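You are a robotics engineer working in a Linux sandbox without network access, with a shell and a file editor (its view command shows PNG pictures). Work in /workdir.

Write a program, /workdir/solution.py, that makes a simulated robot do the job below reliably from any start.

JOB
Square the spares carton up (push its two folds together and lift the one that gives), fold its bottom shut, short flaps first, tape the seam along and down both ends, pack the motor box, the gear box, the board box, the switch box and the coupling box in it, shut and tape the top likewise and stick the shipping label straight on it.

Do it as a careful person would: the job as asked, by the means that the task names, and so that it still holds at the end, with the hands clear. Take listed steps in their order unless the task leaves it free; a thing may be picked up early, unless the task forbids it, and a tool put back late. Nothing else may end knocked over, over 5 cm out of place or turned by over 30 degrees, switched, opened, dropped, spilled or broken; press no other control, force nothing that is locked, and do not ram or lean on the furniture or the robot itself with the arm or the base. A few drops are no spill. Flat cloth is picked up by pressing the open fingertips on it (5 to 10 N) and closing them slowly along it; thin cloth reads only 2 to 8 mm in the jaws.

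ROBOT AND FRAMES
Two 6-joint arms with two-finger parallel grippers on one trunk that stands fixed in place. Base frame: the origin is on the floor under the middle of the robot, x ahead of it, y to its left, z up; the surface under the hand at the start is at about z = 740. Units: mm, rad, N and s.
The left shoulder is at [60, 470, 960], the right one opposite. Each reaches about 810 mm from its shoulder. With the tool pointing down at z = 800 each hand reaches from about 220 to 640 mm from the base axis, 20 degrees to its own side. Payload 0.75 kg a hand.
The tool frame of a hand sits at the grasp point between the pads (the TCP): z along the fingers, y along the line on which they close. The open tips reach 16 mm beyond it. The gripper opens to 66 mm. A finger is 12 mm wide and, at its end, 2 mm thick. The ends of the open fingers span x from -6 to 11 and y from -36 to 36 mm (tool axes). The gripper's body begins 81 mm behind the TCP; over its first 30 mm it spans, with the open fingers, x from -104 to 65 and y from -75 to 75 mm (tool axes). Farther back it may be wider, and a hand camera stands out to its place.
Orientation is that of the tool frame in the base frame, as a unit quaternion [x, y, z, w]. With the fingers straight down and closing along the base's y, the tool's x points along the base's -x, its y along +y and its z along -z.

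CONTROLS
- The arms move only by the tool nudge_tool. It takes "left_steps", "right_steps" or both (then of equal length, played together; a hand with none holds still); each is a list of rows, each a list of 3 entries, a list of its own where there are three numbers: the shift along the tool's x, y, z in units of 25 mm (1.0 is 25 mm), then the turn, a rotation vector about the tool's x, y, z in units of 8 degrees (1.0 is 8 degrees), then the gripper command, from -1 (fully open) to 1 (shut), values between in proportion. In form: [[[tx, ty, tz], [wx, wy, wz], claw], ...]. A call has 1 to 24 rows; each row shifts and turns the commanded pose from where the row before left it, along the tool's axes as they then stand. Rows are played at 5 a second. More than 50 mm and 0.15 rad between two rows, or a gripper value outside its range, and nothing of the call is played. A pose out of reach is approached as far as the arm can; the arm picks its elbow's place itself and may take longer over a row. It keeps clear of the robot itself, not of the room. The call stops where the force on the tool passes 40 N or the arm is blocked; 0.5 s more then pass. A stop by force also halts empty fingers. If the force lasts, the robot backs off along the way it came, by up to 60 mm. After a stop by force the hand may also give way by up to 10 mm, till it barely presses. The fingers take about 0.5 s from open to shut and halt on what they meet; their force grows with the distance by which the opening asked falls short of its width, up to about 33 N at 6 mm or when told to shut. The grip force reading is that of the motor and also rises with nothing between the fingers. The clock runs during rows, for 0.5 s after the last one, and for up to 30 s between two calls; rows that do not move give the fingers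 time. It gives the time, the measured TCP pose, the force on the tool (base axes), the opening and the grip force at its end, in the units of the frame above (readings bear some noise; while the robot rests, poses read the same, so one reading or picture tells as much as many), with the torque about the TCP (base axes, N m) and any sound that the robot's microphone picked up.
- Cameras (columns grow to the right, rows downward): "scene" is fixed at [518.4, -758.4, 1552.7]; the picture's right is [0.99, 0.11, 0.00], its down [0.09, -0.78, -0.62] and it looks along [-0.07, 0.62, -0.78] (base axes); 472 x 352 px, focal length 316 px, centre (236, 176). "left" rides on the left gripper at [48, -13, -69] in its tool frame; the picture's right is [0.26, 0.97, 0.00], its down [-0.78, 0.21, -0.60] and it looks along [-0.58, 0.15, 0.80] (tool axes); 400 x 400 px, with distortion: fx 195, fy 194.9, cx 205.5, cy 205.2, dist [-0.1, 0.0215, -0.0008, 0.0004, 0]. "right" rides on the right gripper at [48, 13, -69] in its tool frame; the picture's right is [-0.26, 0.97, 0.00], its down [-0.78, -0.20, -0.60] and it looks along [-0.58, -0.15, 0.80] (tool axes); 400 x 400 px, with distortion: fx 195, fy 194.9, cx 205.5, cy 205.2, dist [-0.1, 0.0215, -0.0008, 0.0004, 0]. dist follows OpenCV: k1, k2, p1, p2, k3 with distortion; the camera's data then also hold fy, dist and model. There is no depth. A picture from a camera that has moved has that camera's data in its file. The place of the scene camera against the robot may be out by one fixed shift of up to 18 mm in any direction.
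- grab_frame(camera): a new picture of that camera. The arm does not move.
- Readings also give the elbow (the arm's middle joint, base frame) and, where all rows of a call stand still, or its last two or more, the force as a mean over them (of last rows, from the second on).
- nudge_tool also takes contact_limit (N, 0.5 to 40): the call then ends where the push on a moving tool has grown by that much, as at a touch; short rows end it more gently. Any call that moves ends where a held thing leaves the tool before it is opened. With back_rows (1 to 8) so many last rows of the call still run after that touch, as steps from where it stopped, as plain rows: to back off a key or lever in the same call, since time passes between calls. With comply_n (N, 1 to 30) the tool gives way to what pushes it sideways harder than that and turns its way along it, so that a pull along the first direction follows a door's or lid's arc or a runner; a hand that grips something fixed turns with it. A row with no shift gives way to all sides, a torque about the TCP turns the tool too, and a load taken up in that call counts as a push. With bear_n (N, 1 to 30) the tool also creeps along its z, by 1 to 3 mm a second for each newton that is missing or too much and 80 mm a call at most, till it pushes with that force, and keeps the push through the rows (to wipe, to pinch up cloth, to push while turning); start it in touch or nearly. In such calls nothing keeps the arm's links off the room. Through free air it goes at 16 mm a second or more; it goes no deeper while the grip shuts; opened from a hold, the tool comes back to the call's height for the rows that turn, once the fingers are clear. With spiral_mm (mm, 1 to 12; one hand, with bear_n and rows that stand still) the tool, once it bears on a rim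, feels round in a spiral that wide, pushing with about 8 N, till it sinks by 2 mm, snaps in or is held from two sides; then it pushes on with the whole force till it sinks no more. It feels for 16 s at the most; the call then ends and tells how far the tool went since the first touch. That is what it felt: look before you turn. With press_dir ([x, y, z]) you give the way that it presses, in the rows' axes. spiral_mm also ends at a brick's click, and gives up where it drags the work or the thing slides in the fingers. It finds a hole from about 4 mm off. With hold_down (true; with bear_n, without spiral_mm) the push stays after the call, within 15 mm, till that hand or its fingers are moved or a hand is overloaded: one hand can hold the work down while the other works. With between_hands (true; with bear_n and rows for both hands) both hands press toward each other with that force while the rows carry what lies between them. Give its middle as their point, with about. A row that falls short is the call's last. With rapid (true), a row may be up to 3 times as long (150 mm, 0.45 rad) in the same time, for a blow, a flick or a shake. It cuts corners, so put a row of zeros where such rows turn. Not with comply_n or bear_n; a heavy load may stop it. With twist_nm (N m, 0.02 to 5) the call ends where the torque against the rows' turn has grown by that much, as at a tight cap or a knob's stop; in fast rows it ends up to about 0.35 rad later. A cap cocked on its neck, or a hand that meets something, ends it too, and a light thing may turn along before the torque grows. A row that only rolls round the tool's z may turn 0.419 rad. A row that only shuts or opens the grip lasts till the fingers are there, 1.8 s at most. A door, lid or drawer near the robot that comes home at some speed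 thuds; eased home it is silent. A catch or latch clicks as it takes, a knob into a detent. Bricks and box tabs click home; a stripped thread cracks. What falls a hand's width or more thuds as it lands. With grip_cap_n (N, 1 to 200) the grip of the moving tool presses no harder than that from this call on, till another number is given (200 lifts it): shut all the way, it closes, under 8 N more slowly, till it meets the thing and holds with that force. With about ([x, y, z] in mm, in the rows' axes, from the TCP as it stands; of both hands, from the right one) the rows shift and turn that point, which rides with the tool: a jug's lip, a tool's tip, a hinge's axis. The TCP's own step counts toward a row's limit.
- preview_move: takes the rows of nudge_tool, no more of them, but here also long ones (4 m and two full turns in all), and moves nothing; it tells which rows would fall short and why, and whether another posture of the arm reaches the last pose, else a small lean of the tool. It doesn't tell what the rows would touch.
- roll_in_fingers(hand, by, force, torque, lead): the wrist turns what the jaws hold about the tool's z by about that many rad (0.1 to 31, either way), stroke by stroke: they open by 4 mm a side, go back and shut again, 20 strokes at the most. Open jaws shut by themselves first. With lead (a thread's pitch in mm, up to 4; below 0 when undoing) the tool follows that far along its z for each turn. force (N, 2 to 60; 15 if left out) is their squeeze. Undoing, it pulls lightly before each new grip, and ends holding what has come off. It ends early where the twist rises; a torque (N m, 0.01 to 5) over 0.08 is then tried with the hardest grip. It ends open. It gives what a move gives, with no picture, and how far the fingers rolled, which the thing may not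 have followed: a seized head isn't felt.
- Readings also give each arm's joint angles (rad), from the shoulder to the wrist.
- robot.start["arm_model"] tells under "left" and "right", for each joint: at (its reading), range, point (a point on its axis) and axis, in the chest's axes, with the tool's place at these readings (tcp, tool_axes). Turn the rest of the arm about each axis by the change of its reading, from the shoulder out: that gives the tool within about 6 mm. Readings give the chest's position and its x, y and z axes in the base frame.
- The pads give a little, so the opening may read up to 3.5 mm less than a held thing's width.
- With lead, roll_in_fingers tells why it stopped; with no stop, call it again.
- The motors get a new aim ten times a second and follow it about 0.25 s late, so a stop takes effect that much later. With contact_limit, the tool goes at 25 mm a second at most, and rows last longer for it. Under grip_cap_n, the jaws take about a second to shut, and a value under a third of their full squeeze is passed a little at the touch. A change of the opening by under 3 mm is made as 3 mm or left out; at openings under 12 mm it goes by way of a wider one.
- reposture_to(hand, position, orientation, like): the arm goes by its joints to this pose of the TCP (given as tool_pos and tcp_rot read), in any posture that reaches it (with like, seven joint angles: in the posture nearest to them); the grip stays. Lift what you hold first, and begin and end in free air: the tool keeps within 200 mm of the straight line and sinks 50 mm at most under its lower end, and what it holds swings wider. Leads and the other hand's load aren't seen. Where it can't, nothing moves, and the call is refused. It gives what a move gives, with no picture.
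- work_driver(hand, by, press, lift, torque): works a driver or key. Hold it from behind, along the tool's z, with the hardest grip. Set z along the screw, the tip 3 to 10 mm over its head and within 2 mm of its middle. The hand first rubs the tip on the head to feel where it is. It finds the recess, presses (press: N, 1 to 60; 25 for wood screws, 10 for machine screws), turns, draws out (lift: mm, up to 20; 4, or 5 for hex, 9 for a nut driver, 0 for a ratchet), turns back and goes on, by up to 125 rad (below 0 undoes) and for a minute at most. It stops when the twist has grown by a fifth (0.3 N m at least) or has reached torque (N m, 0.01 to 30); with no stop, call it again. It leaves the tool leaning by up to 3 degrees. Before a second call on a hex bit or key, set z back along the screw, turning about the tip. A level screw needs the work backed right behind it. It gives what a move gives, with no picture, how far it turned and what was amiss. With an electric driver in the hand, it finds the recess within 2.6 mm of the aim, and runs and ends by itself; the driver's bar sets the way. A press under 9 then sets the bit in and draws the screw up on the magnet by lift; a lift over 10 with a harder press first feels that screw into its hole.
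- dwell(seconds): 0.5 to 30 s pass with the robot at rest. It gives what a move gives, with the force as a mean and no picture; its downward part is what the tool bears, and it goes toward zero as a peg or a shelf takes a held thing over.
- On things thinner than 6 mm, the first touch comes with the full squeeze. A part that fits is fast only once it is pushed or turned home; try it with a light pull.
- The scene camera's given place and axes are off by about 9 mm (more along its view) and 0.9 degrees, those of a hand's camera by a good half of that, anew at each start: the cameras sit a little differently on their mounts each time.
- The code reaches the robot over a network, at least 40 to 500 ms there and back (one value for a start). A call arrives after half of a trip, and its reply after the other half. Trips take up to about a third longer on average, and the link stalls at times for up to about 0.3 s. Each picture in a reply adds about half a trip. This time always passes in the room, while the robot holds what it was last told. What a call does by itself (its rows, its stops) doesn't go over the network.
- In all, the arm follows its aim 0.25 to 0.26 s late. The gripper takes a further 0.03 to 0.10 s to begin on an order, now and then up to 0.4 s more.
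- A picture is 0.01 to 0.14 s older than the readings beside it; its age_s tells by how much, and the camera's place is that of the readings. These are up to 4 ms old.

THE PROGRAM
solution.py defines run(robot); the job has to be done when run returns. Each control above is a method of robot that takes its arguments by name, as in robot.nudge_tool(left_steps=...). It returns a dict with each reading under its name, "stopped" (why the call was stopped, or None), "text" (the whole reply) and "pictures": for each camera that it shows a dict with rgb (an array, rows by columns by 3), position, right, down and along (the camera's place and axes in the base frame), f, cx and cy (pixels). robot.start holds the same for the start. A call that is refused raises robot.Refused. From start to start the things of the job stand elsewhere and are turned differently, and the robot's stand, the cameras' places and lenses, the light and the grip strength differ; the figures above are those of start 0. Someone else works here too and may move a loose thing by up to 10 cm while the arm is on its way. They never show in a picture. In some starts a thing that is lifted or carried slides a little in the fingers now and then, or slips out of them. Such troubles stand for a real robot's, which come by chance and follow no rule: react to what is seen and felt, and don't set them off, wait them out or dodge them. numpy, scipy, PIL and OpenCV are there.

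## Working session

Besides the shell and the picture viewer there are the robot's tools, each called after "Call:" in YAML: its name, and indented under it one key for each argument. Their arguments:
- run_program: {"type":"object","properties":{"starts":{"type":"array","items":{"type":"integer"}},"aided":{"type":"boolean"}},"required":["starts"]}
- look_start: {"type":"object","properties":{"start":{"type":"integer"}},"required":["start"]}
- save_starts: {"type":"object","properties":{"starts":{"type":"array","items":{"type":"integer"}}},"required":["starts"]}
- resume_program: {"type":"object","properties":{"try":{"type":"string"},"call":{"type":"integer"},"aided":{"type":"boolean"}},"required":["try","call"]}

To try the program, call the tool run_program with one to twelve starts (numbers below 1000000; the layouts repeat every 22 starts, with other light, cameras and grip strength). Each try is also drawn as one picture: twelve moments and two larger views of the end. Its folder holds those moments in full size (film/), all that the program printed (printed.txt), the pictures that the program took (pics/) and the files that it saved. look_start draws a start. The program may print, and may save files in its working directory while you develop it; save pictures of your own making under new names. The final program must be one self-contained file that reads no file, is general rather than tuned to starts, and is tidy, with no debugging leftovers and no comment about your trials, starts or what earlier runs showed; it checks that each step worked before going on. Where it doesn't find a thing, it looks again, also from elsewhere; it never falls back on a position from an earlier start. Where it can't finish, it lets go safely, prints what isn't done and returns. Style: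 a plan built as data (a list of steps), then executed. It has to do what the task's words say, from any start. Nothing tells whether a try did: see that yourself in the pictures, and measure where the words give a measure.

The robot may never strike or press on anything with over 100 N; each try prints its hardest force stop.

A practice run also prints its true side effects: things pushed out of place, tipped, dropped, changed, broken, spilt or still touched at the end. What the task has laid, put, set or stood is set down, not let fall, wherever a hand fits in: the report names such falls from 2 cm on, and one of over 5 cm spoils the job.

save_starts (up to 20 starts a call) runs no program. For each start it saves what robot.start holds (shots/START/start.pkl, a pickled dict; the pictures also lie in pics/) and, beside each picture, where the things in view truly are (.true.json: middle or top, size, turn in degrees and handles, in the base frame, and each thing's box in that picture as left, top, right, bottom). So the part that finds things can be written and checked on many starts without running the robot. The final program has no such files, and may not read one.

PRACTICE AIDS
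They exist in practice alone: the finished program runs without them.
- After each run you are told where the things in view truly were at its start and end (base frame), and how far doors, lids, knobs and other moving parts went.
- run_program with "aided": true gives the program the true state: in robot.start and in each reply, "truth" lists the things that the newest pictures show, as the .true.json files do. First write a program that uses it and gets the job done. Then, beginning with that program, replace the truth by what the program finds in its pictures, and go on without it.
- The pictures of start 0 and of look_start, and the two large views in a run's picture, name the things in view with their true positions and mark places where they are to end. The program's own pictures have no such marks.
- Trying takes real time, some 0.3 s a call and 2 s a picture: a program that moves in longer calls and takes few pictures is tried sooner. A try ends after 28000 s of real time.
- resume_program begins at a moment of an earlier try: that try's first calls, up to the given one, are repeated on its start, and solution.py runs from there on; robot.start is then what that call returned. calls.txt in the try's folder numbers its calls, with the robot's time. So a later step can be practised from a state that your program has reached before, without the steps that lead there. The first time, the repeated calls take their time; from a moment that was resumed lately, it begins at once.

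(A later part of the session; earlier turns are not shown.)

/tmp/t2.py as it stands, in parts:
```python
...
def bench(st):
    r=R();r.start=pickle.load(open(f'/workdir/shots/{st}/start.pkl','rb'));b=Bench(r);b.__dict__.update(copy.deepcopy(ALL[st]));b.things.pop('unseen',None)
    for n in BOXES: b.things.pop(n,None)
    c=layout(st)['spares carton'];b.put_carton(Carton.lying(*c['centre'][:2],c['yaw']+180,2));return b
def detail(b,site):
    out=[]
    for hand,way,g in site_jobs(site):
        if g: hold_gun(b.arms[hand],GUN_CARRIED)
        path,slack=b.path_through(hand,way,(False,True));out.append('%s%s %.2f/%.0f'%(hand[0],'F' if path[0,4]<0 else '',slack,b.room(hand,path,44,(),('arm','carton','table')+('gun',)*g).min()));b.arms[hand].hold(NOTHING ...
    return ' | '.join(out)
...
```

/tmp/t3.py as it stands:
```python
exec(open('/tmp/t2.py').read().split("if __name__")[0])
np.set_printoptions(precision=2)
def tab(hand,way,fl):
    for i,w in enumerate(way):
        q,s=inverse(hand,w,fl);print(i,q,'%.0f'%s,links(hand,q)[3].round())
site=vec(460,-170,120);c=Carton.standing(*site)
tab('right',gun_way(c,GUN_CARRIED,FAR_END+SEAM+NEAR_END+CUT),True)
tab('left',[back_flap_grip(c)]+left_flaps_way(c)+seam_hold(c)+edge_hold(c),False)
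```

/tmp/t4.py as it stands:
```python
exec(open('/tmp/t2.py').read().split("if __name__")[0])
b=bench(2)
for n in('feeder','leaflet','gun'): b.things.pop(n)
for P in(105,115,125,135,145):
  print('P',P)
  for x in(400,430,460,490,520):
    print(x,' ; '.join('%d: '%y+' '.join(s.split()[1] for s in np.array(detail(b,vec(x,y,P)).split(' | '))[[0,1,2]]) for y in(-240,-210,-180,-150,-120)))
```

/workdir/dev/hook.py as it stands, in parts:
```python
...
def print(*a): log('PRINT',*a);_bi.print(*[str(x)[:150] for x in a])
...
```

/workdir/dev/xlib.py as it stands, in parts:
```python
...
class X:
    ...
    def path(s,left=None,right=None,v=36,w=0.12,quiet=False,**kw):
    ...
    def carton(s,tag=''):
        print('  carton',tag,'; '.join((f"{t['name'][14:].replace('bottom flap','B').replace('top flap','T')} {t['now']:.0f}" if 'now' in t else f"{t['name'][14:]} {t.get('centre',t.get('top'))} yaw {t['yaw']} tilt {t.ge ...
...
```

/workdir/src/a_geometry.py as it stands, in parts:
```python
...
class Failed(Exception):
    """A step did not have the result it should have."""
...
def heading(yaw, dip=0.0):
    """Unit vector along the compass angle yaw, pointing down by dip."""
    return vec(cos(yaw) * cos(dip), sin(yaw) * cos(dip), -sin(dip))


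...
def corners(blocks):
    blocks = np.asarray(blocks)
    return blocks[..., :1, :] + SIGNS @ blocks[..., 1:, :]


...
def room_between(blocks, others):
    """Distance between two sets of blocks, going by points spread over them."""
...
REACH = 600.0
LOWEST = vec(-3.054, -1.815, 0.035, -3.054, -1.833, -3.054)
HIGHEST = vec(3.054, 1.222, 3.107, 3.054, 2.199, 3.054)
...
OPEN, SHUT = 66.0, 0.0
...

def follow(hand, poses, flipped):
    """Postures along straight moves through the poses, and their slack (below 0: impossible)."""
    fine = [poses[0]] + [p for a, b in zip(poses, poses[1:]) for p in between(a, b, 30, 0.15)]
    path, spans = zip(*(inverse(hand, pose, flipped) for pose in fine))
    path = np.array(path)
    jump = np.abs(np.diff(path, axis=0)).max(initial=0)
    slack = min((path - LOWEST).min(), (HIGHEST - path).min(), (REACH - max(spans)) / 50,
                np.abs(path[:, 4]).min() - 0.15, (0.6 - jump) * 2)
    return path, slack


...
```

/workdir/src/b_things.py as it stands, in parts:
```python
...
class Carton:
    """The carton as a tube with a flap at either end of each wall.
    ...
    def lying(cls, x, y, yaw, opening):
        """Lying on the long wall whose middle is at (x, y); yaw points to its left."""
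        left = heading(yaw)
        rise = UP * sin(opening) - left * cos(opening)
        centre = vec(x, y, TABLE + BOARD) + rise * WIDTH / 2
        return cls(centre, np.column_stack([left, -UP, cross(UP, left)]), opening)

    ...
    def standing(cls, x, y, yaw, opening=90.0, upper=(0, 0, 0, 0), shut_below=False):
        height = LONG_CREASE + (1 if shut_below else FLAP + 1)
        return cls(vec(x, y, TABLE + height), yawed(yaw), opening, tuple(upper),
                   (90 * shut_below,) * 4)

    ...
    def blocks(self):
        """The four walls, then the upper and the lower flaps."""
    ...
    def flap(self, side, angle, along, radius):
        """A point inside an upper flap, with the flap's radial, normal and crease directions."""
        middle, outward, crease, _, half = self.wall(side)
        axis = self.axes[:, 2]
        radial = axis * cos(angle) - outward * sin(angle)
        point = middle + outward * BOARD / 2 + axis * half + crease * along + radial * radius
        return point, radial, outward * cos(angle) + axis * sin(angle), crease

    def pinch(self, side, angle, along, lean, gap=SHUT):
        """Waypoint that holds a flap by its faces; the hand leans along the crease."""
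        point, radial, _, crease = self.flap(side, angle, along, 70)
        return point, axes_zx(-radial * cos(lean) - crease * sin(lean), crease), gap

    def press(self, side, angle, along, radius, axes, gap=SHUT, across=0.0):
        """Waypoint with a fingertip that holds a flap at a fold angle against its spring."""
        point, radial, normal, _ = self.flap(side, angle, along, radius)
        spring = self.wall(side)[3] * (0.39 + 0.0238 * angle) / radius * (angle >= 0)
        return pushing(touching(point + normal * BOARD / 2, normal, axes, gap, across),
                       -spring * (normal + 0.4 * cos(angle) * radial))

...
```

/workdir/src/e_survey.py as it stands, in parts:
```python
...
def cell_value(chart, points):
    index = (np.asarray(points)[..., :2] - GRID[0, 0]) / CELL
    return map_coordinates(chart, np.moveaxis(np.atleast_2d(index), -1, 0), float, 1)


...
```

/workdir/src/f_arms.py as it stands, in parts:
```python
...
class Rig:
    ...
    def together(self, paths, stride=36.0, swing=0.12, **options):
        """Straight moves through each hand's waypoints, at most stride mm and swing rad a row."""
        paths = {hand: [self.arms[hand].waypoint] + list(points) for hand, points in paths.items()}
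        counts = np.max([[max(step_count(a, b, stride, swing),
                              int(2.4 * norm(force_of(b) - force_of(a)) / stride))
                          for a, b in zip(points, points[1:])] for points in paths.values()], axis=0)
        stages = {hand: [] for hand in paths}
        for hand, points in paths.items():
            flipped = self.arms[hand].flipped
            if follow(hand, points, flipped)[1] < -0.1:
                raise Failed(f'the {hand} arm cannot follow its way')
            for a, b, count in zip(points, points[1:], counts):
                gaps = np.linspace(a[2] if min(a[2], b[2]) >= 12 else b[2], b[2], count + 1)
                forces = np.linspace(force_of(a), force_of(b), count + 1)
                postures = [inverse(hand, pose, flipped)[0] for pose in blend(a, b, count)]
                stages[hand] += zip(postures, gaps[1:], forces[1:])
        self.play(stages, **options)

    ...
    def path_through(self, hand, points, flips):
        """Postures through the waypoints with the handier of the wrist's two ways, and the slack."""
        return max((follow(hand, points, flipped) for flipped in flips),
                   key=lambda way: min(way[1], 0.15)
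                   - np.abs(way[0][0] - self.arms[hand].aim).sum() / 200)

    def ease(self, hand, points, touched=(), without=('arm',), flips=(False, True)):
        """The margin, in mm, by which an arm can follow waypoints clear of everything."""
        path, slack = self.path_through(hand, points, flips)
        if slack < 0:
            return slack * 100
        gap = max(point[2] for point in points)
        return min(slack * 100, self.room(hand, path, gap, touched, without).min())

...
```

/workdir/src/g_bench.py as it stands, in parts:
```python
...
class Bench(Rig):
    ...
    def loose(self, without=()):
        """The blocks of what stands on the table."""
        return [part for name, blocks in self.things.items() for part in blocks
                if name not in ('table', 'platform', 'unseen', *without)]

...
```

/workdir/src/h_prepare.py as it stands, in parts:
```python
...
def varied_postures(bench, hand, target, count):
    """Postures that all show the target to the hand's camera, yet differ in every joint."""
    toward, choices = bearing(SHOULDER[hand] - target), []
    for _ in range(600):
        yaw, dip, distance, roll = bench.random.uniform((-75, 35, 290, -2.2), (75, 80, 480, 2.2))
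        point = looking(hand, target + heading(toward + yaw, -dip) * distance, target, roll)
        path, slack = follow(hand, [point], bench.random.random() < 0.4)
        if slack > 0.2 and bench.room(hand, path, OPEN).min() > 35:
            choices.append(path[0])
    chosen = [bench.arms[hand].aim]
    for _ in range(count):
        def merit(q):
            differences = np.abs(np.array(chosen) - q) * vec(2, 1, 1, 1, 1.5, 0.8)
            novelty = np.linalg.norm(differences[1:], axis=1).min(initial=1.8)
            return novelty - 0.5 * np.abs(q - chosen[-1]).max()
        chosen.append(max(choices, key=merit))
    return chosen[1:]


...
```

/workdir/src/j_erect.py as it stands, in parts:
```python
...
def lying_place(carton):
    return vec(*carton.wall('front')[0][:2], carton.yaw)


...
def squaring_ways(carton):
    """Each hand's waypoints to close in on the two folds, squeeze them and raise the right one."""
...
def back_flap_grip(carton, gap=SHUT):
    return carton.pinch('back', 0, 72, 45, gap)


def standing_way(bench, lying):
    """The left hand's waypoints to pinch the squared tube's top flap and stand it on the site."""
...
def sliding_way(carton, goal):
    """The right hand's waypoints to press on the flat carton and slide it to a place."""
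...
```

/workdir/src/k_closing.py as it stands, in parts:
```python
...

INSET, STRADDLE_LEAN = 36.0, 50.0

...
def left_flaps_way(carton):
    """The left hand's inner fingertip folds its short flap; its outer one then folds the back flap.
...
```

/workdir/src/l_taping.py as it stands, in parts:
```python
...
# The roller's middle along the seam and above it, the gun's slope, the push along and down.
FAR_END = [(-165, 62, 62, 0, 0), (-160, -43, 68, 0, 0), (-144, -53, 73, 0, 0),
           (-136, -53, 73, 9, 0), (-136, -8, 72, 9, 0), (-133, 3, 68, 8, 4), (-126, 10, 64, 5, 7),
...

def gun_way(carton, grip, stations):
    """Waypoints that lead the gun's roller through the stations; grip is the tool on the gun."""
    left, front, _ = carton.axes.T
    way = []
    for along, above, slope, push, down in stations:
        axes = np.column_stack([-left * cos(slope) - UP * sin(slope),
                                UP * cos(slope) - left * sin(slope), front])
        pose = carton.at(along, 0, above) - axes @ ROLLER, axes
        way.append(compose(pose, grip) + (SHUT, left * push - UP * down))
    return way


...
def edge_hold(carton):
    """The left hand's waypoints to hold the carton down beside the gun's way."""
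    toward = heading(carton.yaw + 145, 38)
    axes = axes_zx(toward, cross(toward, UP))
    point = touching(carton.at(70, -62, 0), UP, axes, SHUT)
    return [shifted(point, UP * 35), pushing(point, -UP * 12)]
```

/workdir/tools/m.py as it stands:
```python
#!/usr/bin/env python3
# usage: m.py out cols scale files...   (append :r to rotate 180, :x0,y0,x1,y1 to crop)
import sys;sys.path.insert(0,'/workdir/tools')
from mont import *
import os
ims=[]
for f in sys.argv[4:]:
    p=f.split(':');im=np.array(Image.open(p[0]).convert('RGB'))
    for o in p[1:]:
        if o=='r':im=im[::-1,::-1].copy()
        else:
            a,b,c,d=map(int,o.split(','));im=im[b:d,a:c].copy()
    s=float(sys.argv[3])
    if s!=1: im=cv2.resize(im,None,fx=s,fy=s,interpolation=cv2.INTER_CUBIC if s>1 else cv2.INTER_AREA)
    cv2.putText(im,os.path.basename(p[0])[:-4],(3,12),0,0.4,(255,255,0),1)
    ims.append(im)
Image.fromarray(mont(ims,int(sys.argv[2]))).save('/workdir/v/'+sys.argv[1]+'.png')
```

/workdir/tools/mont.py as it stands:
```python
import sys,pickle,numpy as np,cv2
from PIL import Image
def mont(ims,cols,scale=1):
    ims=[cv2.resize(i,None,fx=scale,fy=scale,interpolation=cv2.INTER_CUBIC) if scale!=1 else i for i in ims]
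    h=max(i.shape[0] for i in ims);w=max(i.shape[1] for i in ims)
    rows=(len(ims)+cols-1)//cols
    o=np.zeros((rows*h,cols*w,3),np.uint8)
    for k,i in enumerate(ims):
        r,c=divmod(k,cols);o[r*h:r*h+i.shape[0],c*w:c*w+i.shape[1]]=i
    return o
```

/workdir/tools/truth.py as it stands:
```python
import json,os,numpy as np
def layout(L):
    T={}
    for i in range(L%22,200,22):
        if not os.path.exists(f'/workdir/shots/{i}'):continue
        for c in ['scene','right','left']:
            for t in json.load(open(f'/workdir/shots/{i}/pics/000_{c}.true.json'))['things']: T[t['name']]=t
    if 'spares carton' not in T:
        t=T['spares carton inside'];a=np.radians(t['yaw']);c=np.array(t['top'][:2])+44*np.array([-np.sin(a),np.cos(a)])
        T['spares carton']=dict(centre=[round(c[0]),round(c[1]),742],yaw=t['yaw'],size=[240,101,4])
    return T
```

```bash
cd /workdir; dev/p 060 150 | head -34; dev/p 055 150 | grep -v "^   c" | head -28
```

```text
/workdir/runs/060_start1
  box [ 473.  -155.5  740. ] 122.8
#255 r at [ 323.6   54.3 1051.2] e [1.4 3.3 8.5] r [ 0.4 -0.2  1.1] F [ -0.4 -13.9  -1.1] g 21.9 
  gun roller u 113 b 1 z 201 psi 26.9 yaw -52.0 tilt 92
  carton   [401.0, -204.0, 876.0] yaw -57.0 tilt 90; back B 90; back wall 89; front B 90; front T 3; left B 90; left wall 91; right B 90; right wall 9
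#257 r at [ 311.2   74.3 1033.9] e [-4.9  6.3  3.1] r [0.8 0.5 1.8] F [ -1.5 -15.9  -2.9] g 21.9 
  gun roller u 128 b 6 z 194 psi 22.6 yaw -52.0 tilt 91
  carton   [401.0, -204.0, 876.0] yaw -57.0 tilt 90; back B 90; back wall 89; front B 90; front T 3; left B 90; left wall 91; right B 90; right wall 9
#259 r at [ 303.3   87.3 1011.9] e [-7.9  8.3  3.3] r [0.8 0.6 2. ] F [ -1.4 -15.   -1.2] g 21.9 
  gun roller u 134 b 5 z 189 psi 16.5 yaw -52.0 tilt 91
  carton   [401.0, -204.0, 876.0] yaw -57.0 tilt 90; back B 90; back wall 89; front B 90; front T 3; left B 90; left wall 91; right B 90; right wall 9
#261 r at [298.9  87.2 997.5] e [-17.9  13.   -1.5] r [1.5 1.3 3. ] F [-4.   5.3  1.3] g 21.9 
   >> heard: rip
  gun roller u 136 b 5 z 178 psi 15.3 yaw -51.0 tilt 91
  carton   [401.0, -204.0, 876.0] yaw -57.0 tilt 90; back B 90; back wall 89; front B 90; front T 3; left B 90; left wall 91; right B 90; right wall 9
#263 r at [298.4  85.1 987.3] e [-21.6  15.9  -3.7] r [1.4 1.4 3.7] F [-3.5 26.2 -8.6] g 21.9 
   >> heard: rip
  gun roller u 135 b 5 z 166 psi 15.8 yaw -50.0 tilt 91
  carton   [402.0, -205.0, 876.0] yaw -57.0 tilt 90; back B 90; back wall 89; front B 90; front T 2; left B 90; left wall 91; right B 90; right wall 9
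#265 r at [298.2  84.6 969. ] e [-21.8  15.4  -2.1] r [1.4 1.7 3.8] F [-5.3  0.7 -0.2] g 21.9 
   >> heard: rip
  gun roller u 135 b 5 z 148 psi 15.8 yaw -50.0 tilt 91
  carton   [402.0, -205.0, 876.0] yaw -57.0 tilt 90; back B 90; back wall 89; front B 90; front T 2; left B 90; left wall 91; right B 90; right wall 9
#267 r at [298.3  84.3 939.5] e [-21.8  15.1  -1.5] r [1.4 1.6 3.7] F [-3.7  5.   0. ] g 21.9 
  gun roller u 135 b 2 z 120 psi 15.9 yaw -50.0 tilt 91
  carton   [402.0, -205.0, 876.0] yaw -57.0 tilt 90; back B 90; back wall 89; front B 90; front T 2; left B 90; left wall 91; right B 90; right wall 9
#269 r at [310.3  68.3 970.8] e [-19.6  14.6  -2.1] r [1.7 1.4 3.2] F [-2.  20.5 -7.3] g 21.9 
  gun roller u 134 b 2 z 119 psi 27.6 yaw -51.0 tilt 92
#271 r at [320.1  54.2 990.1] e [-19.2  14.9  -1.3] r [1.7 1.3 3. ] F [-1.1 20.9 -7.1] g 21.9 
  gun roller u 135 b 0 z 118 psi 36.1 yaw -51.0 tilt 92
#273 r at [ 330.9   37.6 1006. ] e [-18.8  14.6  -1.5] r [2.1 1.4 2.8] F [-0.8 17.9 -6.4] g 21.9 
  gun roller u 134 b -0 z 118 psi 44.4 yaw -50.0 tilt 93
#275 r at [ 337.9   23.4 1023.2] e [-23.6  18.6   2.6] r [2.2 0.9 3.8] F [-1.5 17.6 -3.2] g 21.9 
  gun roller u 141 b 1 z 122 psi 52.3 yaw -48.0 tilt 93
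/workdir/runs/055_start1
  box [ 474.  -155.5  740. ] 122.8
#224 l at [439.8 -88.6 938.9] e [ 6.5 -4.3 21. ] r [-2.2 -0.9  0.5] F [ 1.9 -0.6 13.8] g 65.6 
#225 r at [ 526.5 -258.8 1065.5] e [ 0.6 -0.4 -0.5] r [ 0.1 -0.5  0.3] F [10.5  6.5 -2.9] g 21.8 
  gun roller u -137 b 2 z 144 psi 73.2 yaw -47.0 tilt 92
#227 r at [ 524.6 -259.7 1064.7] e [ 3.4 -8.6 -1.7] r [-1.1 -0.5 -0.4] F [ 9.8  0.9 -6.9] g 21.8 
  gun roller u -136 b -3 z 144 psi 73.2 yaw -50.0 tilt 92
#229 r at [ 524.  -258.5 1064.9] e [  6.  -12.5  -1.5] r [-1.3 -0.6 -0.6] F [11.1  0.4 -6.1] g 21.8 
  gun roller u -135 b -5 z 144 psi 73.0 yaw -50.0 tilt 92
#231 r at [ 523.2 -257.5 1064.6] e [  8.4 -16.5  -1.8] r [-1.5 -0.7 -1. ] F [14.9  0.6 -5.4] g 21.8 
  gun roller u -136 b -5 z 144 psi 72.3 yaw -50.0 tilt 92
#233 r at [ 520.6 -254.4 1067.4] e [  9.  -18.4   1. ] r [-1.7 -1.  -1. ] F [12.4 -0.6 -5.2] g 21.8 
  gun roller u -133 b -5 z 146 psi 72.3 yaw -50.0 tilt 92
#235 r at [ 518.4 -248.  1092.8] e [  8.6 -14.9   1.7] r [-1.6 -1.1 -0.6] F [  5.2  -2.1 -11. ] g 22.0 
   >> heard: rip
  gun roller u -134 b 0 z 172 psi 69.7 yaw -48.0 tilt 93
#237 r at [ 510.6 -233.1 1119.4] e [ 4.1 -5.   7.9] r [-0.  -1.7  0.2] F [ 3.9 -1.8 -7.8] g 22.0 
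   >> heard: rip
  gun roller u -124 b 8 z 200 psi 67.5 yaw -44.0 tilt 95
#239 r at [ 492.4 -205.3 1115.4] e [0.4 0.5 8.4] r [ 0.2 -1.2  1. ] F [ 0.5 -1.2  3.4] g 21.9 
  gun roller u -106 b 8 z 201 psi 62.6 yaw -46.0 tilt 94
#241 r at [ 478.2 -183.  1110.5] e [ 1.1 -0.6 11.7] r [-0.  -1.8  1.1] F [ 0.6 -3.7  4.7] g 21.9 
   >> heard: rip
  gun roller u -91 b 9 z 201 psi 58.4 yaw -47.0 tilt 94
#243 r at [ 453.4 -142.  1109.5] e [ 1.5  1.5 13. ] r [ 0.9 -1.4  1. ] F [-4.8 -7.9 -1.7] g 21.9 
   >> heard: rip
  gun roller u -47 b 8 z 201 psi 57.2 yaw -47.0 tilt 94
```

```bash
cd /workdir; python tools/m.py a 3 1.3 runs/060_start1/a0.png runs/060_start1/a4.png runs/060_start1/a6.png runs/063_start0/s_gun.png runs/049_start1/s1.png runs/055_start1/s4.png; echo ok
```

```text
ok
```

View /workdir/v/a.png

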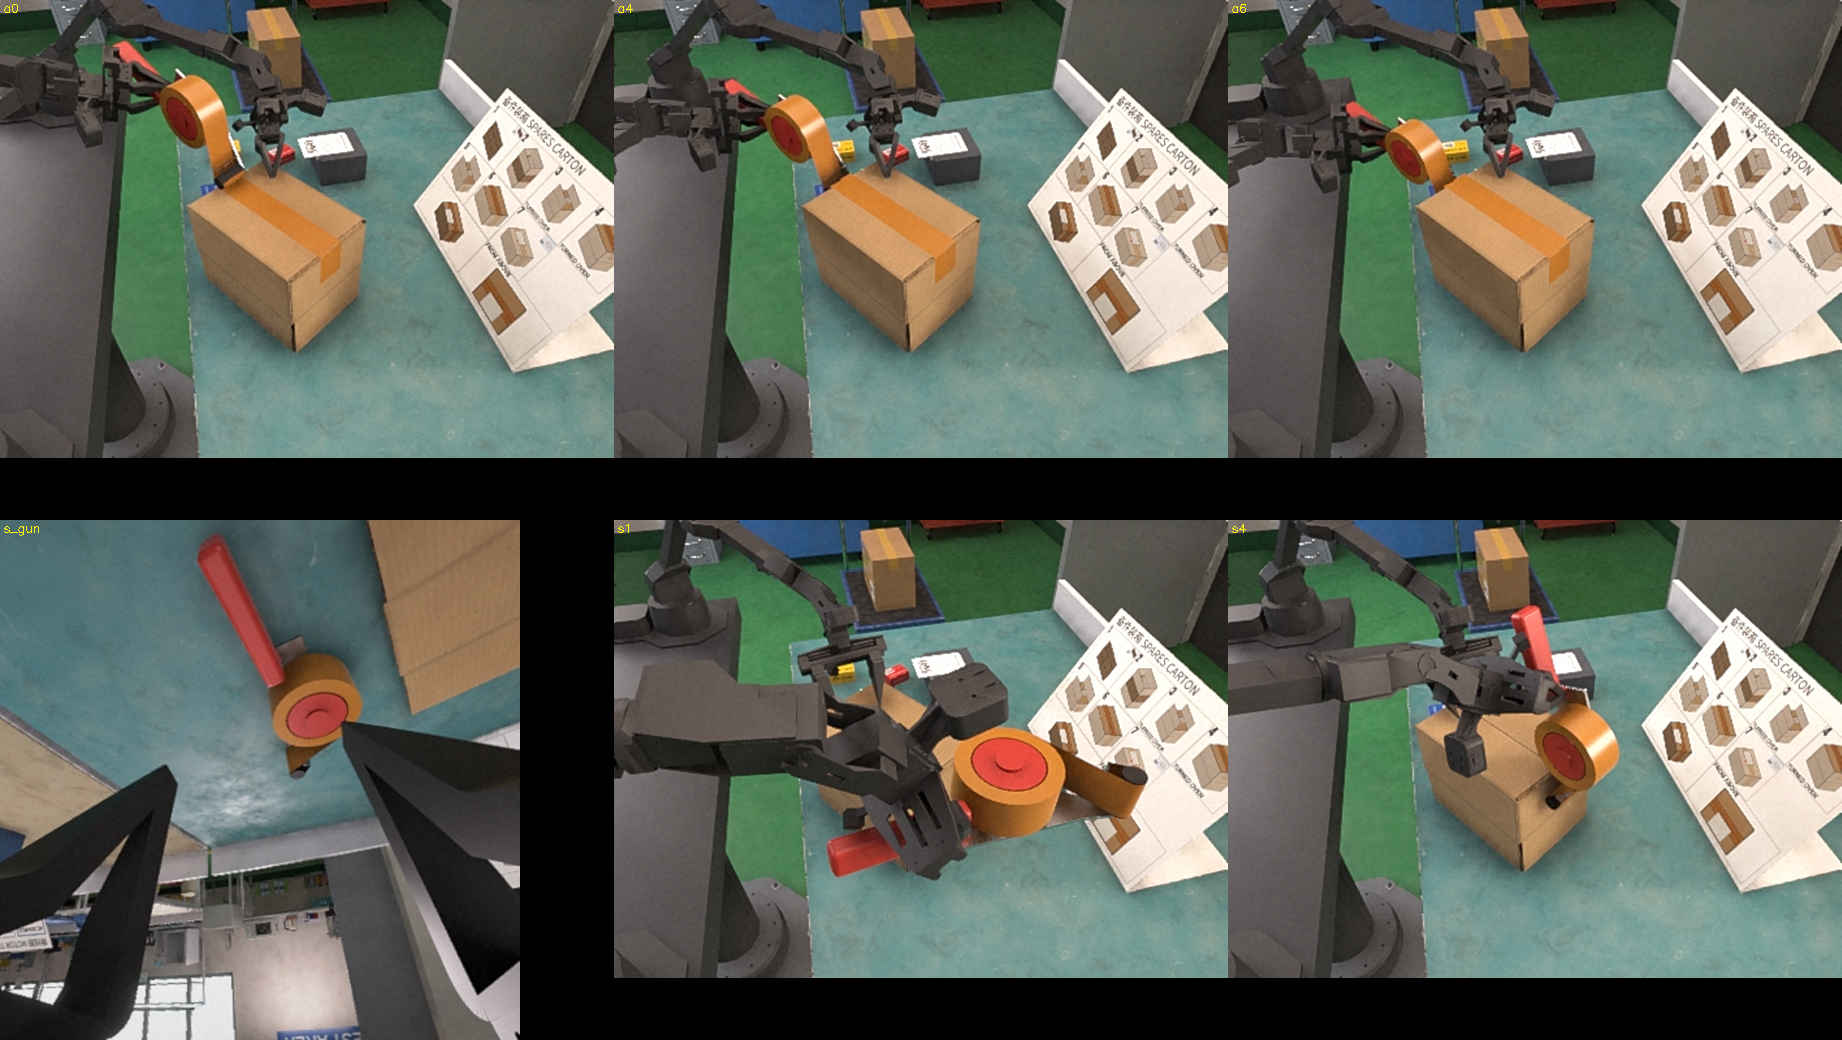

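```bash
cd /workdir; python - <<'E'
def sub(f,a,b):
    s=open(f).read();assert s.count(a)==1,(f,a,s.count(a));open(f,'w').write(s.replace(a,b))
f='src/l_taping.py';s=open(f).read();i=s.index('FAR_END =');j=s.index('\n\ndef gun_way')
s=s[:i]+'''FAR_END = [(-165, 62, 60, 0, 0), (-160, -43, 66, 0, 0), (-144, -53, 70, 0, 0),
           (-136, -53, 70, 6.5, 0), (-136, -8, 68, 6.5, 0), (-133, 3, 66, 6, 3.5),
           (-126, 10, 63, 4, 6), (-115, 12, 61, 1.5, 7.5), (-50, 12, 58, 1, 7.5)]
SEAM = [(30, 12, 50, 1, 7.5), (100, 12, 42, 1, 7.5), (117, 12, 34, 0, 7.5)]
NEAR_END = [(126, 10, 29, -3, 6), (133, 3, 25, -5.5, 3.5), (136, -8, 24, -6.5, 0),
            (136, -60, 24, -6.5, 0)]
CUT = [(143, -60, 26, 0, 0), (143, 0, 36, 0, 0), (120, 50, 50, 0, 0), (70, 75, 55, 0, 0)]
'''+s[j:];open(f,'w').write(s)
sub(f,"heading(carton.yaw + 145, 38)","heading(carton.yaw + 150, 32)")
sub(f,"carton.at(70, -62, 0)","carton.at(84, -68, 0)")
E
sed -i 's/for P in(105,115,125,135,145)/for P in(105,112,119,126,133)/; s/(-240,-210,-180,-150,-120)/(-230,-200,-170,-140)/; s/\[\[0,1,2\]\]/[[0,1,2,7]]/' /tmp/t4.py; python /tmp/t4.py; python /tmp/t2.py
```

```text
P 105
400 -230: -0.18/35 -0.18/87 -0.12/92 -0.50/96 ; -200: -0.74/35 0.09/94 -0.63/100 -0.05/99 ; -170: -1.34/35 0.16/97 -2.82/103 0.04/104 ; -140: -1.93/35 0.15/100 -6.99/105 -0.50/107
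430 -230: -0.25/48 -0.61/87 -0.49/91 -0.86/93 ; -200: -0.84/45 -0.22/87 -0.43/95 -0.43/96 ; -170: -1.43/43 0.06/94 -1.71/100 -0.01/100 ; -140: -2.02/42 0.17/97 -9.07/103 -0.50/104
460 -230: -0.38/67 -1.06/87 -0.88/88 -1.24/92 ; -200: -0.96/63 -0.68/87 -0.45/92 -0.82/93 ; -170: -1.55/59 -0.31/87 -1.39/95 -0.42/96 ; -140: -2.14/56 0.01/92 -5.72/100 -0.53/100
490 -230: -0.54/79 -1.52/87 -1.29/88 -1.64/92 ; -200: -1.11/78 -1.15/87 -0.87/88 -1.23/92 ; -170: -1.69/77 -0.80/87 -1.39/92 -0.84/93 ; -140: -2.27/73 -0.47/87 -4.65/94 -0.61/96
520 -230: -0.72/79 -1.99/87 -1.71/87 -2.05/91 ; -200: -1.29/79 -1.64/87 -1.31/88 -1.65/92 ; -170: -1.86/79 -1.30/87 -0.92/88 -1.27/92 ; -140: -2.43/80 -0.98/87 -3.64/92 -0.91/93
P 112
400 -230: 0.17/12 0.15/96 0.12/98 -0.15/96 ; -200: -0.03/12 0.09/99 -0.13/98 0.20/104 ; -170: -0.59/11 0.04/101 -1.10/98 0.13/107 ; -140: -1.19/11 0.01/103 -3.78/98 0.06/109
430 -230: 0.14/35 -0.00/92 -0.11/93 -0.49/96 ; -200: -0.06/35 0.15/96 0.05/100 -0.05/99 ; -170: -0.65/33 0.10/99 -0.47/103 0.14/104 ; -140: -1.24/30 0.07/101 -1.84/105 0.07/107
460 -230: 0.11/48 -0.43/87 -0.49/89 -0.86/93 ; -200: -0.18/48 -0.03/91 -0.04/95 -0.43/96 ; -170: -0.73/46 0.12/95 -0.42/100 -0.01/100 ; -140: -1.32/44 0.14/98 -1.80/103 0.08/104
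490 -230: 0.09/69 -0.88/87 -0.88/88 -1.24/92 ; -200: -0.26/68 -0.50/87 -0.45/92 -0.82/93 ; -170: -0.85/64 -0.16/87 -0.04/95 -0.42/96 ; -140: -1.43/61 0.08/94 -0.78/100 -0.03/99
520 -230: 0.04/88 -1.34/87 -1.29/88 -1.64/91 ; -200: -0.41/77 -0.97/87 -0.87/88 -1.23/92 ; -170: -0.99/76 -0.63/87 -0.47/92 -0.84/93 ; -140: -1.57/76 -0.30/87 -0.63/94 -0.47/96
P 119
400 -230: 0.02/7 0.16/100 -0.01/86 0.13/101 ; -200: 0.10/7 0.07/102 -0.04/86 0.17/104 ; -170: 0.06/7 -0.05/103 -0.49/86 0.14/107 ; -140: -0.39/7 -0.59/105 -1.89/86 0.11/109
430 -230: -0.00/8 0.19/97 0.05/96 -0.19/96 ; -200: 0.07/8 0.11/100 0.02/100 0.22/103 ; -170: 0.05/8 0.03/102 -0.26/102 0.19/106 ; -140: -0.41/8 -0.03/103 -1.37/102 0.13/108
460 -230: -0.02/29 0.06/93 -0.16/92 -0.54/93 ; -200: 0.05/29 0.17/97 0.08/99 -0.10/98 ; -170: 0.03/29 0.09/99 0.04/101 0.23/104 ; -140: -0.46/28 0.03/101 -0.55/103 0.15/107
490 -230: -0.01/51 -0.28/87 -0.54/89 -0.91/92 ; -200: 0.04/51 0.04/93 -0.09/94 -0.48/96 ; -170: -0.01/51 0.16/96 0.09/100 -0.06/99 ; -140: -0.54/49 0.09/99 -0.30/102 0.18/104
520 -230: 0.01/72 -0.73/87 -0.93/86 -1.29/91 ; -200: 0.05/72 -0.35/87 -0.50/89 -0.87/93 ; -170: -0.07/72 -0.00/91 -0.09/94 -0.47/96 ; -140: -0.65/69 0.12/95 -0.03/100 -0.08/98
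P 126
400 -230: -0.12/7 0.14/99 0.01/78 0.06/98 ; -200: -0.03/7 0.05/99 -0.05/78 0.15/103 ; -170: 0.03/7 -0.08/99 -0.32/78 0.11/106 ; -140: 0.10/7 -1.50/99 -2.35/78 0.06/108
430 -230: -10.81/7 0.19/99 0.01/89 -0.12/93 ; -200: -0.05/7 0.10/102 -0.05/90 0.17/101 ; -170: 0.01/7 0.02/104 -0.13/90 0.13/105 ; -140: 0.07/7 -0.40/105 -1.66/90 0.09/107
460 -230: -10.78/7 0.20/97 -0.11/89 -0.32/92 ; -200: -0.04/7 0.16/100 -0.02/97 0.16/100 ; -170: 0.00/7 0.07/102 -0.07/100 0.16/104 ; -140: 0.06/7 0.00/104 -0.57/103 0.13/106
490 -230: -10.91/26 0.09/94 -0.34/87 -0.64/91 ; -200: -0.07/26 0.20/98 0.03/95 -0.20/96 ; -170: 0.02/26 0.14/100 -0.01/99 0.20/102 ; -140: 0.06/26 0.05/102 -0.02/102 0.18/105
520 -230: -10.92/54 -0.21/87 -0.64/75 -1.01/90 ; -200: -10.93/54 0.08/94 -0.20/91 -0.58/92 ; -170: 0.05/54 0.19/97 0.06/97 -0.16/96 ; -140: 0.08/54 0.11/99 0.04/100 0.23/103
P 133
400 -230: -10.73/7 0.13/91 -0.14/70 -0.30/92 ; -200: -10.72/7 0.07/91 0.10/70 0.24/100 ; -170: -0.06/7 0.02/91 0.06/70 0.19/104 ; -140: -0.02/7 -0.24/91 0.01/70 0.14/107
430 -230: -10.69/7 0.20/98 -0.29/79 -0.46/91 ; -200: -10.85/7 0.12/102 0.07/82 0.11/98 ; -170: -10.84/7 0.03/104 0.02/82 0.18/103 ; -140: -0.02/7 -0.05/106 -0.02/82 0.13/106
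460 -230: -10.72/7 0.16/96 -0.46/84 -0.64/91 ; -200: -10.82/7 0.16/100 0.05/93 -0.08/95 ; -170: -10.83/7 0.06/103 -0.01/98 0.18/101 ; -140: 0.00/7 -0.02/105 -0.06/98 0.12/105
490 -230: -10.79/8 0.03/93 -0.66/74 -0.84/90 ; -200: -10.85/8 0.21/98 -0.10/89 -0.30/92 ; -170: -10.94/8 0.11/102 -0.02/97 0.19/100 ; -140: -10.95/8 0.03/104 -0.08/100 0.14/104
520 -230: -10.80/27 -0.26/88 -0.88/74 -1.08/90 ; -200: -10.86/27 0.15/96 -0.33/84 -0.54/91 ; -170: -10.96/27 0.18/100 0.00/95 -0.01/97 ; -140: -11.03/27 0.10/102 -0.06/99 0.17/102
0 [ 470.6 -175.8  119.6] 8 4.3s rF 0.08/36 | l 0.12/54 | l 0.08/100 | r 0.48/79 | r 0.52/112 | rF 0.08/98 | l 0.32/102 | l 0.14/102 | r 0.60/80 | r 0.69/115
    flat [ 420. -255.  109.] ease -23 no place to square the carton 5.1s
2 [ 470.6 -175.8  119.6] 8 4.2s rF 0.08/36 | l 0.12/86 | l 0.08/100 | r 0.48/105 | r 0.52/112 | rF 0.08/98 | l 0.32/102 | l 0.14/102 | r 0.60/108 | r 0.69/115
    flat [ 418. -255.   96.] ease -1 no place to square the carton 7.3s
5 [ 425.6 -204.1  115.3] 8 6.0s rF 0.12/17 | l 0.13/81 | l 0.08/100 | r 0.66/109 | r 0.43/102 | rF 0.15/95 | l 0.33/101 | l 0.10/101 | r 0.78/112 | r 0.60/117
    flat [ 447. -242.   74.] ease -104 no place to square the carton 7.4s
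10 [ 425.6 -204.1  115.3] 8 5.7s r 0.12/17 | l 0.13/96 | l 0.08/100 | r 0.66/97 | r 0.43/102 | rF 0.15/95 | l 0.33/101 | l 0.10/101 | r 0.78/97 | r 0.60/117
    flat [ 441. -346.   92.] ease -138 no place to square the carton 6.8s
12 [ 410.9 -212.9  114.2] 9 4.9s rF 0.14/11 | l 0.13/22 | l 0.09/37 | r 0.63/110 | r 0.42/83 | rF 0.13/94 | l 0.33/101 | l 0.09/101 | r 0.81/113 | r 0.59/101
    flat [ 479. -377.  110.] ease -288 no place to square the carton 4.3s
15 [ 425.6 -204.1  115.3] 8 6.3s rF 0.12/17 | l 0.13/80 | l 0.08/100 | r 0.66/98 | r 0.43/102 | rF 0.15/95 | l 0.33/80 | l 0.10/101 | r 0.78/98 | r 0.60/117
    flat [ 361. -123.  111.] ease -27 no place to square the carton 5.8s
16 [ 513.  -154.4  124.1] 7 3.6s rF 0.07/55 | l 0.14/85 | l 0.07/100 | r 0.23/98 | r 0.65/109 | rF 0.12/98 | l 0.34/102 | l 0.07/101 | r 0.20/100 | r 0.80/112
    flat [ 503. -168.   91.] ease -8 no place to square the carton 3.8s
21 [ 425.6 -204.1  115.3] 8 6.0s rF 0.12/17 | l 0.13/77 | l 0.08/96 | r 0.66/109 | r 0.43/102 | rF 0.15/95 | l 0.33/101 | l 0.10/101 | r 0.78/112 | r 0.60/117
    flat [ 520. -334.   71.] ease -713 no place to square the carton 7.4s
```

```bash
cd /workdir; cat > /tmp/t5.py <<'E'
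exec(open('/tmp/t3.py').read().split("site=")[0])
b=bench(2);b.site=vec(450,-190,118)
c=Carton.lying(420,-200,96,2)
for h,w in squaring_ways(c).items(): print(h,[b.path_through(h,w,(f,))[1] for f in(0,1)]);tab(h,w[::3],False)
w,room=standing_way(b,Carton.lying(420,-200,96,90));print(room,[b.path_through('left',w,(f,))[1] for f in(0,1)]);tab('left',w,False)
c=Carton.standing(*b.site,shut_below=True);w=left_flaps_way(c);tab('left',w[:13],False)
E
python /tmp/t5.py
```

```text
left [np.float64(0.24423892951088133), np.float64(-0.027483774806394745)]
0 [-0.87  0.8   1.3  -0.74  0.56 -0.43] 516 [391.  75. 975.]
1 [-0.89  0.97  1.22 -0.85  0.49 -0.32] 528 [392.  63. 904.]
2 [-0.88  0.98  1.23 -0.91  0.48 -0.26] 527 [392.  65. 901.]
3 [-0.88  0.97  1.25 -1.01  0.46 -0.16] 524 [392.  70. 897.]
4 [-0.87  0.97  1.27 -1.11  0.45 -0.06] 521 [391.  74. 893.]
right [np.float64(0.5255403747790945), np.float64(-11.307060726090622)]
0 [-0.05  0.36  1.91 -0.09  0.87 -0.1 ] 397 [ 451. -490. 1028.]
1 [-0.02  0.52  1.94 -0.11  0.68 -0.04] 389 [ 449. -478.  958.]
2 [ 0.02  0.36  1.93 -0.09  0.85 -0.02] 393 [ 447. -461. 1023.]
3 [ 0.2   0.22  1.84 -0.08  1.09  0.13] 412 [ 440. -392. 1098.]
4 [ 0.42  0.24  1.73 -0.07  1.2   0.34] 437 [ 431. -304. 1121.]
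68.94232669417225 [-0.024239794266318313, np.float64(-11.120103159328057)]
0 [-1.52  0.73  1.69  2.17  1.12 -1.  ] 444 [ 83.  29. 916.]
1 [-1.41  0.85  1.44  2.2   0.97 -0.92] 493 [137. -15. 916.]
2 [-1.41  0.8   1.44  2.18  0.95 -0.87] 492 [137. -15. 941.]
3 [-1.36  0.65  1.37  1.85  0.74 -0.72] 504 [ 162.  -19. 1033.]
4 [-1.29  0.58  1.23  1.37  0.62 -0.41] 528 [ 200.  -16. 1108.]
5 [-1.2   0.58  1.04  0.83  0.64 -0.06] 553 [ 249.   -9. 1162.]
6 [-1.09  0.65  0.83  0.39  0.75  0.16] 575 [ 306.    3. 1190.]
7 [-0.97  0.76  0.64  0.08  0.89  0.25] 591 [ 366.   20. 1190.]
8 [-0.87  0.91  0.45 -0.18  1.02  0.25] 601 [ 427.   39. 1163.]
9 [-0.87  0.87  0.6  -0.19  0.91  0.27] 594 [ 427.   39. 1139.]
0 [-0.84  0.43  1.56 -0.56  0.35  0.69] 471 [ 362.  131. 1086.]
1 [-0.85  0.58  1.55 -0.89  0.23  1.02] 472 [ 369.  118. 1016.]
2 [-0.86  0.63  1.45 -0.7   0.26  0.83] 491 [ 378.  101. 1021.]
3 [-0.87  0.67  1.38 -0.63  0.28  0.75] 503 [ 384.   90. 1020.]
4 [-0.87  0.71  1.31 -0.57  0.3   0.69] 514 [ 389.   80. 1017.]
5 [-0.88  0.76  1.23 -0.5   0.33  0.62] 527 [ 396.   67. 1015.]
6 [-0.88  0.8   1.17 -0.48  0.34  0.58] 536 [ 400.   59. 1008.]
7 [-0.88  0.84  1.14 -0.48  0.34  0.59] 540 [403.  54. 997.]
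8 [-0.88  0.87  1.13 -0.51  0.32  0.62] 541 [404.  53. 983.]
9 [-0.95  0.84  1.18  0.29  0.23 -0.  ] 535 [369.  34. 984.]
10 [-1.03  0.85  1.2   1.13  0.31 -0.66] 531 [335.  16. 974.]
11 [-1.08  0.88  1.21  1.51  0.46 -0.88] 530 [308.   2. 956.]
12 [-1.13  0.93  1.2   1.71  0.6  -0.93] 531 [287. -10. 933.]
```

```bash
cd /workdir; python - <<'E'
def sub(f,a,b):
    s=open(f).read();assert s.count(a)==1,(f,a,s.count(a));open(f,'w').write(s.replace(a,b))
f='src/a_geometry.py'
sub(f,'''def follow(hand, poses, flipped):
    """Postures along straight moves through the poses, and their slack (below 0: impossible)."""''','''def follow(hand, poses, flipped, offset):
    """Postures along straight moves through the poses, and about how many mm they have to spare."""''')
sub(f,'''    slack = min((path - LOWEST).min(), (HIGHEST - path).min(), (REACH - max(spans)) / 50,
                np.abs(path[:, 4]).min() - 0.15, (0.6 - jump) * 2)
    return path, slack''','''    read = path - offset
    spare = min((read - LOWEST).min() - 0.03, (HIGHEST - read).min() - 0.03,
                np.abs(read[:, 4]).min() - 0.12, 0.8 - jump)
    return path, min(spare * 200, REACH - max(spans))''')
f='src/f_arms.py'
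sub(f,"if follow(hand, points, flipped)[1] < -0.1:","if follow(hand, points, flipped, self.calibration.offset[hand])[1] < -6:")
sub(f,'''        return max((follow(hand, points, flipped) for flipped in flips),
                   key=lambda way: min(way[1], 0.15)
                   - np.abs(way[0][0] - self.arms[hand].aim).sum() / 200)''','''        aim, offset = self.arms[hand].aim, self.calibration.offset[hand]
        return max((follow(hand, points, flipped, offset) for flipped in flips),
                   key=lambda way: min(way[1], 20) - np.abs(way[0][0] - aim).sum() / 2)''')
sub(f,"            return slack * 100\n","            return slack\n")
sub(f,"min(slack * 100, self.room","min(slack, self.room")
sub(f,"""        if slack < 0:
            raise Failed(f'out""","""        if slack < -5:
            raise Failed(f'out""")
sub('src/h_prepare.py',"""        path, slack = follow(hand, [point], bench.random.random() < 0.4)
        if slack > 0.2 and""","""        path, slack = bench.path_through(hand, [point], [bench.random.random() < 0.4])
        if slack > 30 and""")
sub('src/b_things.py',"def pinch(self, side, angle, along, lean, gap=SHUT):","def pinch(self, side, angle, along, lean, gap=SHUT, radius=70):")
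sub('src/b_things.py',"self.flap(side, angle, along, 70)","self.flap(side, angle, along, radius)")
sub('src/j_erect.py',"carton.pinch('back', 0, 72, 45, gap)","carton.pinch('back', 0, 78, 52, gap, 73)")
sub('src/k_closing.py',"36.0, 50.0","36.0, 47.0")
E
sed -i 's/%.2f\/%.0f/%.0f\/%.0f/' /tmp/t2.py; python /tmp/t2.py
```

```text
0 [ 454.2 -193.1  119. ] 18 3.3s rF 19/24 | l 34/74 | l 32/99 | r 103/97 | r 108/113 | rF 18/98 | l 26/102 | l 26/103 | r 74/97 | r 141/115
    flat [ 420. -255.  109.] ease -1 [ 440. -200.   89.] 0.9s
2 [ 454.2 -193.1  119. ] 18 3.4s rF 19/24 | l 34/98 | l 32/99 | r 103/107 | r 108/113 | rF 18/98 | l 26/102 | l 26/103 | r 74/109 | r 141/115
    flat [ 418. -255.   96.] ease 5 None 0.0s
5 [ 454.2 -193.1  119. ] 18 4.4s rF 19/24 | l 34/71 | l 32/99 | r 103/92 | r 108/113 | rF 18/98 | l 26/102 | l 26/103 | r 74/92 | r 141/115
    flat [ 447. -242.   74.] ease -1079 [ 440. -200.   89.] 0.2s
10 [ 437.4 -206.8  116.7] 20 4.1s r 24/20 | l 31/94 | l 34/99 | r 118/83 | r 101/114 | rF 20/96 | l 20/101 | l 21/102 | r 94/84 | r 134/116
    flat [ 441. -346.   92.] ease -69 [ 420. -220.   89.] 4.1s
12 [ 412.6 -219.2  113.4] 15 3.2s rF 24/15 | l 26/20 | l 32/37 | r 124/110 | r 89/81 | rF 15/95 | l 15/100 | l 20/102 | r 119/113 | r 123/99
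    flat [ 479. -377.  110.] ease -119 no place to square the carton 5.0s
15 [ 454.2 -193.1  119. ] 18 4.4s rF 19/24 | l 34/70 | l 32/99 | r 103/62 | r 108/113 | rF 18/98 | l 26/70 | l 26/103 | r 74/62 | r 141/115
    flat [ 361. -123.  111.] ease -0 [ 440. -160.   89.] 1.8s
16 [ 507.7 -166.   124.1] 16 4.1s rF 16/50 | l 34/92 | l 32/98 | r 31/100 | r 132/110 | rF 18/100 | l 22/101 | l 21/102 | r 18/102 | r 127/112
    flat [ 503. -168.   91.] ease 3 [ 480. -160.   89.] 1.8s
21 [ 454.2 -193.1  119. ] 18 4.4s rF 19/24 | l 34/76 | l 32/75 | r 103/107 | r 108/113 | rF 18/98 | l 26/102 | l 26/103 | r 74/109 | r 141/115
    flat [ 520. -334.   71.] ease -958 [ 440. -200.   89.] 0.6s
```

```bash
cd /workdir; cat > /tmp/t6.py <<'E'
exec(open('/tmp/t3.py').read().split("site=")[0])
np.set_printoptions(precision=0)
b=bench(12);b.site=vec(413,-219,113);print(b.label,b.gun,[cell_value(b.depth,[(x,-200)])[0] for x in(250,300)])
def parts(c):
    B=c.blocks();o=[cell_value(b.depth, corners(B[:4]).reshape(-1, 3)).min()+10,room_between(B,b.loose(['carton'])+[PLATFORM])]
    for h,w in squaring_ways(c).items(): o.append(b.ease(h,w,(),('arm','carton','table')))
    w,room=standing_way(b,Carton.lying(*lying_place(c),90));o+=[room,b.path_through('left',w,(0,1))[1],b.ease('left',w,(),('arm','carton'))];return vec(*o)
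R_=[]
for p in itertools.product(range(340,461,20),range(-300,-179,20),range(80,126,9)):
    o=parts(Carton.lying(*p,2));R_.append((o.min(),p,o))
R_.sort(key=lambda r:-r[0])
for r in R_[:8]: print(r[1],r[2],b.ease('right',sliding_way(b.carton,vec(*r[1])),(),('arm','carton','table')),[round(room_between(Carton.lying(*m,2).blocks(),b.loose(['carton']))) for m in np.linspace(lying_place(b.carton),r[1],6)])
E
python /tmp/t6.py
```

```text
[543. -44.  11.] [ 477. -744.   11.] [np.float64(-15.0), np.float64(40.0)]
(340, -300, 98) [23.  9. 15. 67. 31.  3.  3.] 81.58917721091206 [-3, 22, 46, 68, 78, 84]
(340, -280, 98) [23.  9. 29. 76. 30.  3.  3.] 83.99316005590269 [-3, 26, 53, 68, 65, 72]
(340, -260, 98) [23.  9. 33. 81. 30.  3.  3.] 86.85813728713418 [-3, 30, 61, 57, 53, 64]
(340, -240, 98) [23.  9. 30. 81. 29.  3.  3.] 90.1663699107385 [-3, 33, 65, 45, 44, 60]
(340, -220, 98) [23.  9. 30. 81. 29.  3.  3.] 93.90080226220283 [-3, 37, 57, 35, 40, 56]
(340, -200, 98) [23.  9. 31. 81. 28.  3.  3.] 98.04613234465216 [-3, 41, 49, 25, 37, 53]
(340, -180, 98) [23.  9. 31. 82. 28.  3.  3.] 102.58975899188168 [-3, 45, 41, 19, 34, 49]
(360, -280, 98) [43. 29. 22. 67. 29.  3.  3.] 91.37556460815281 [-3, 25, 52, 66, 56, 56]
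```

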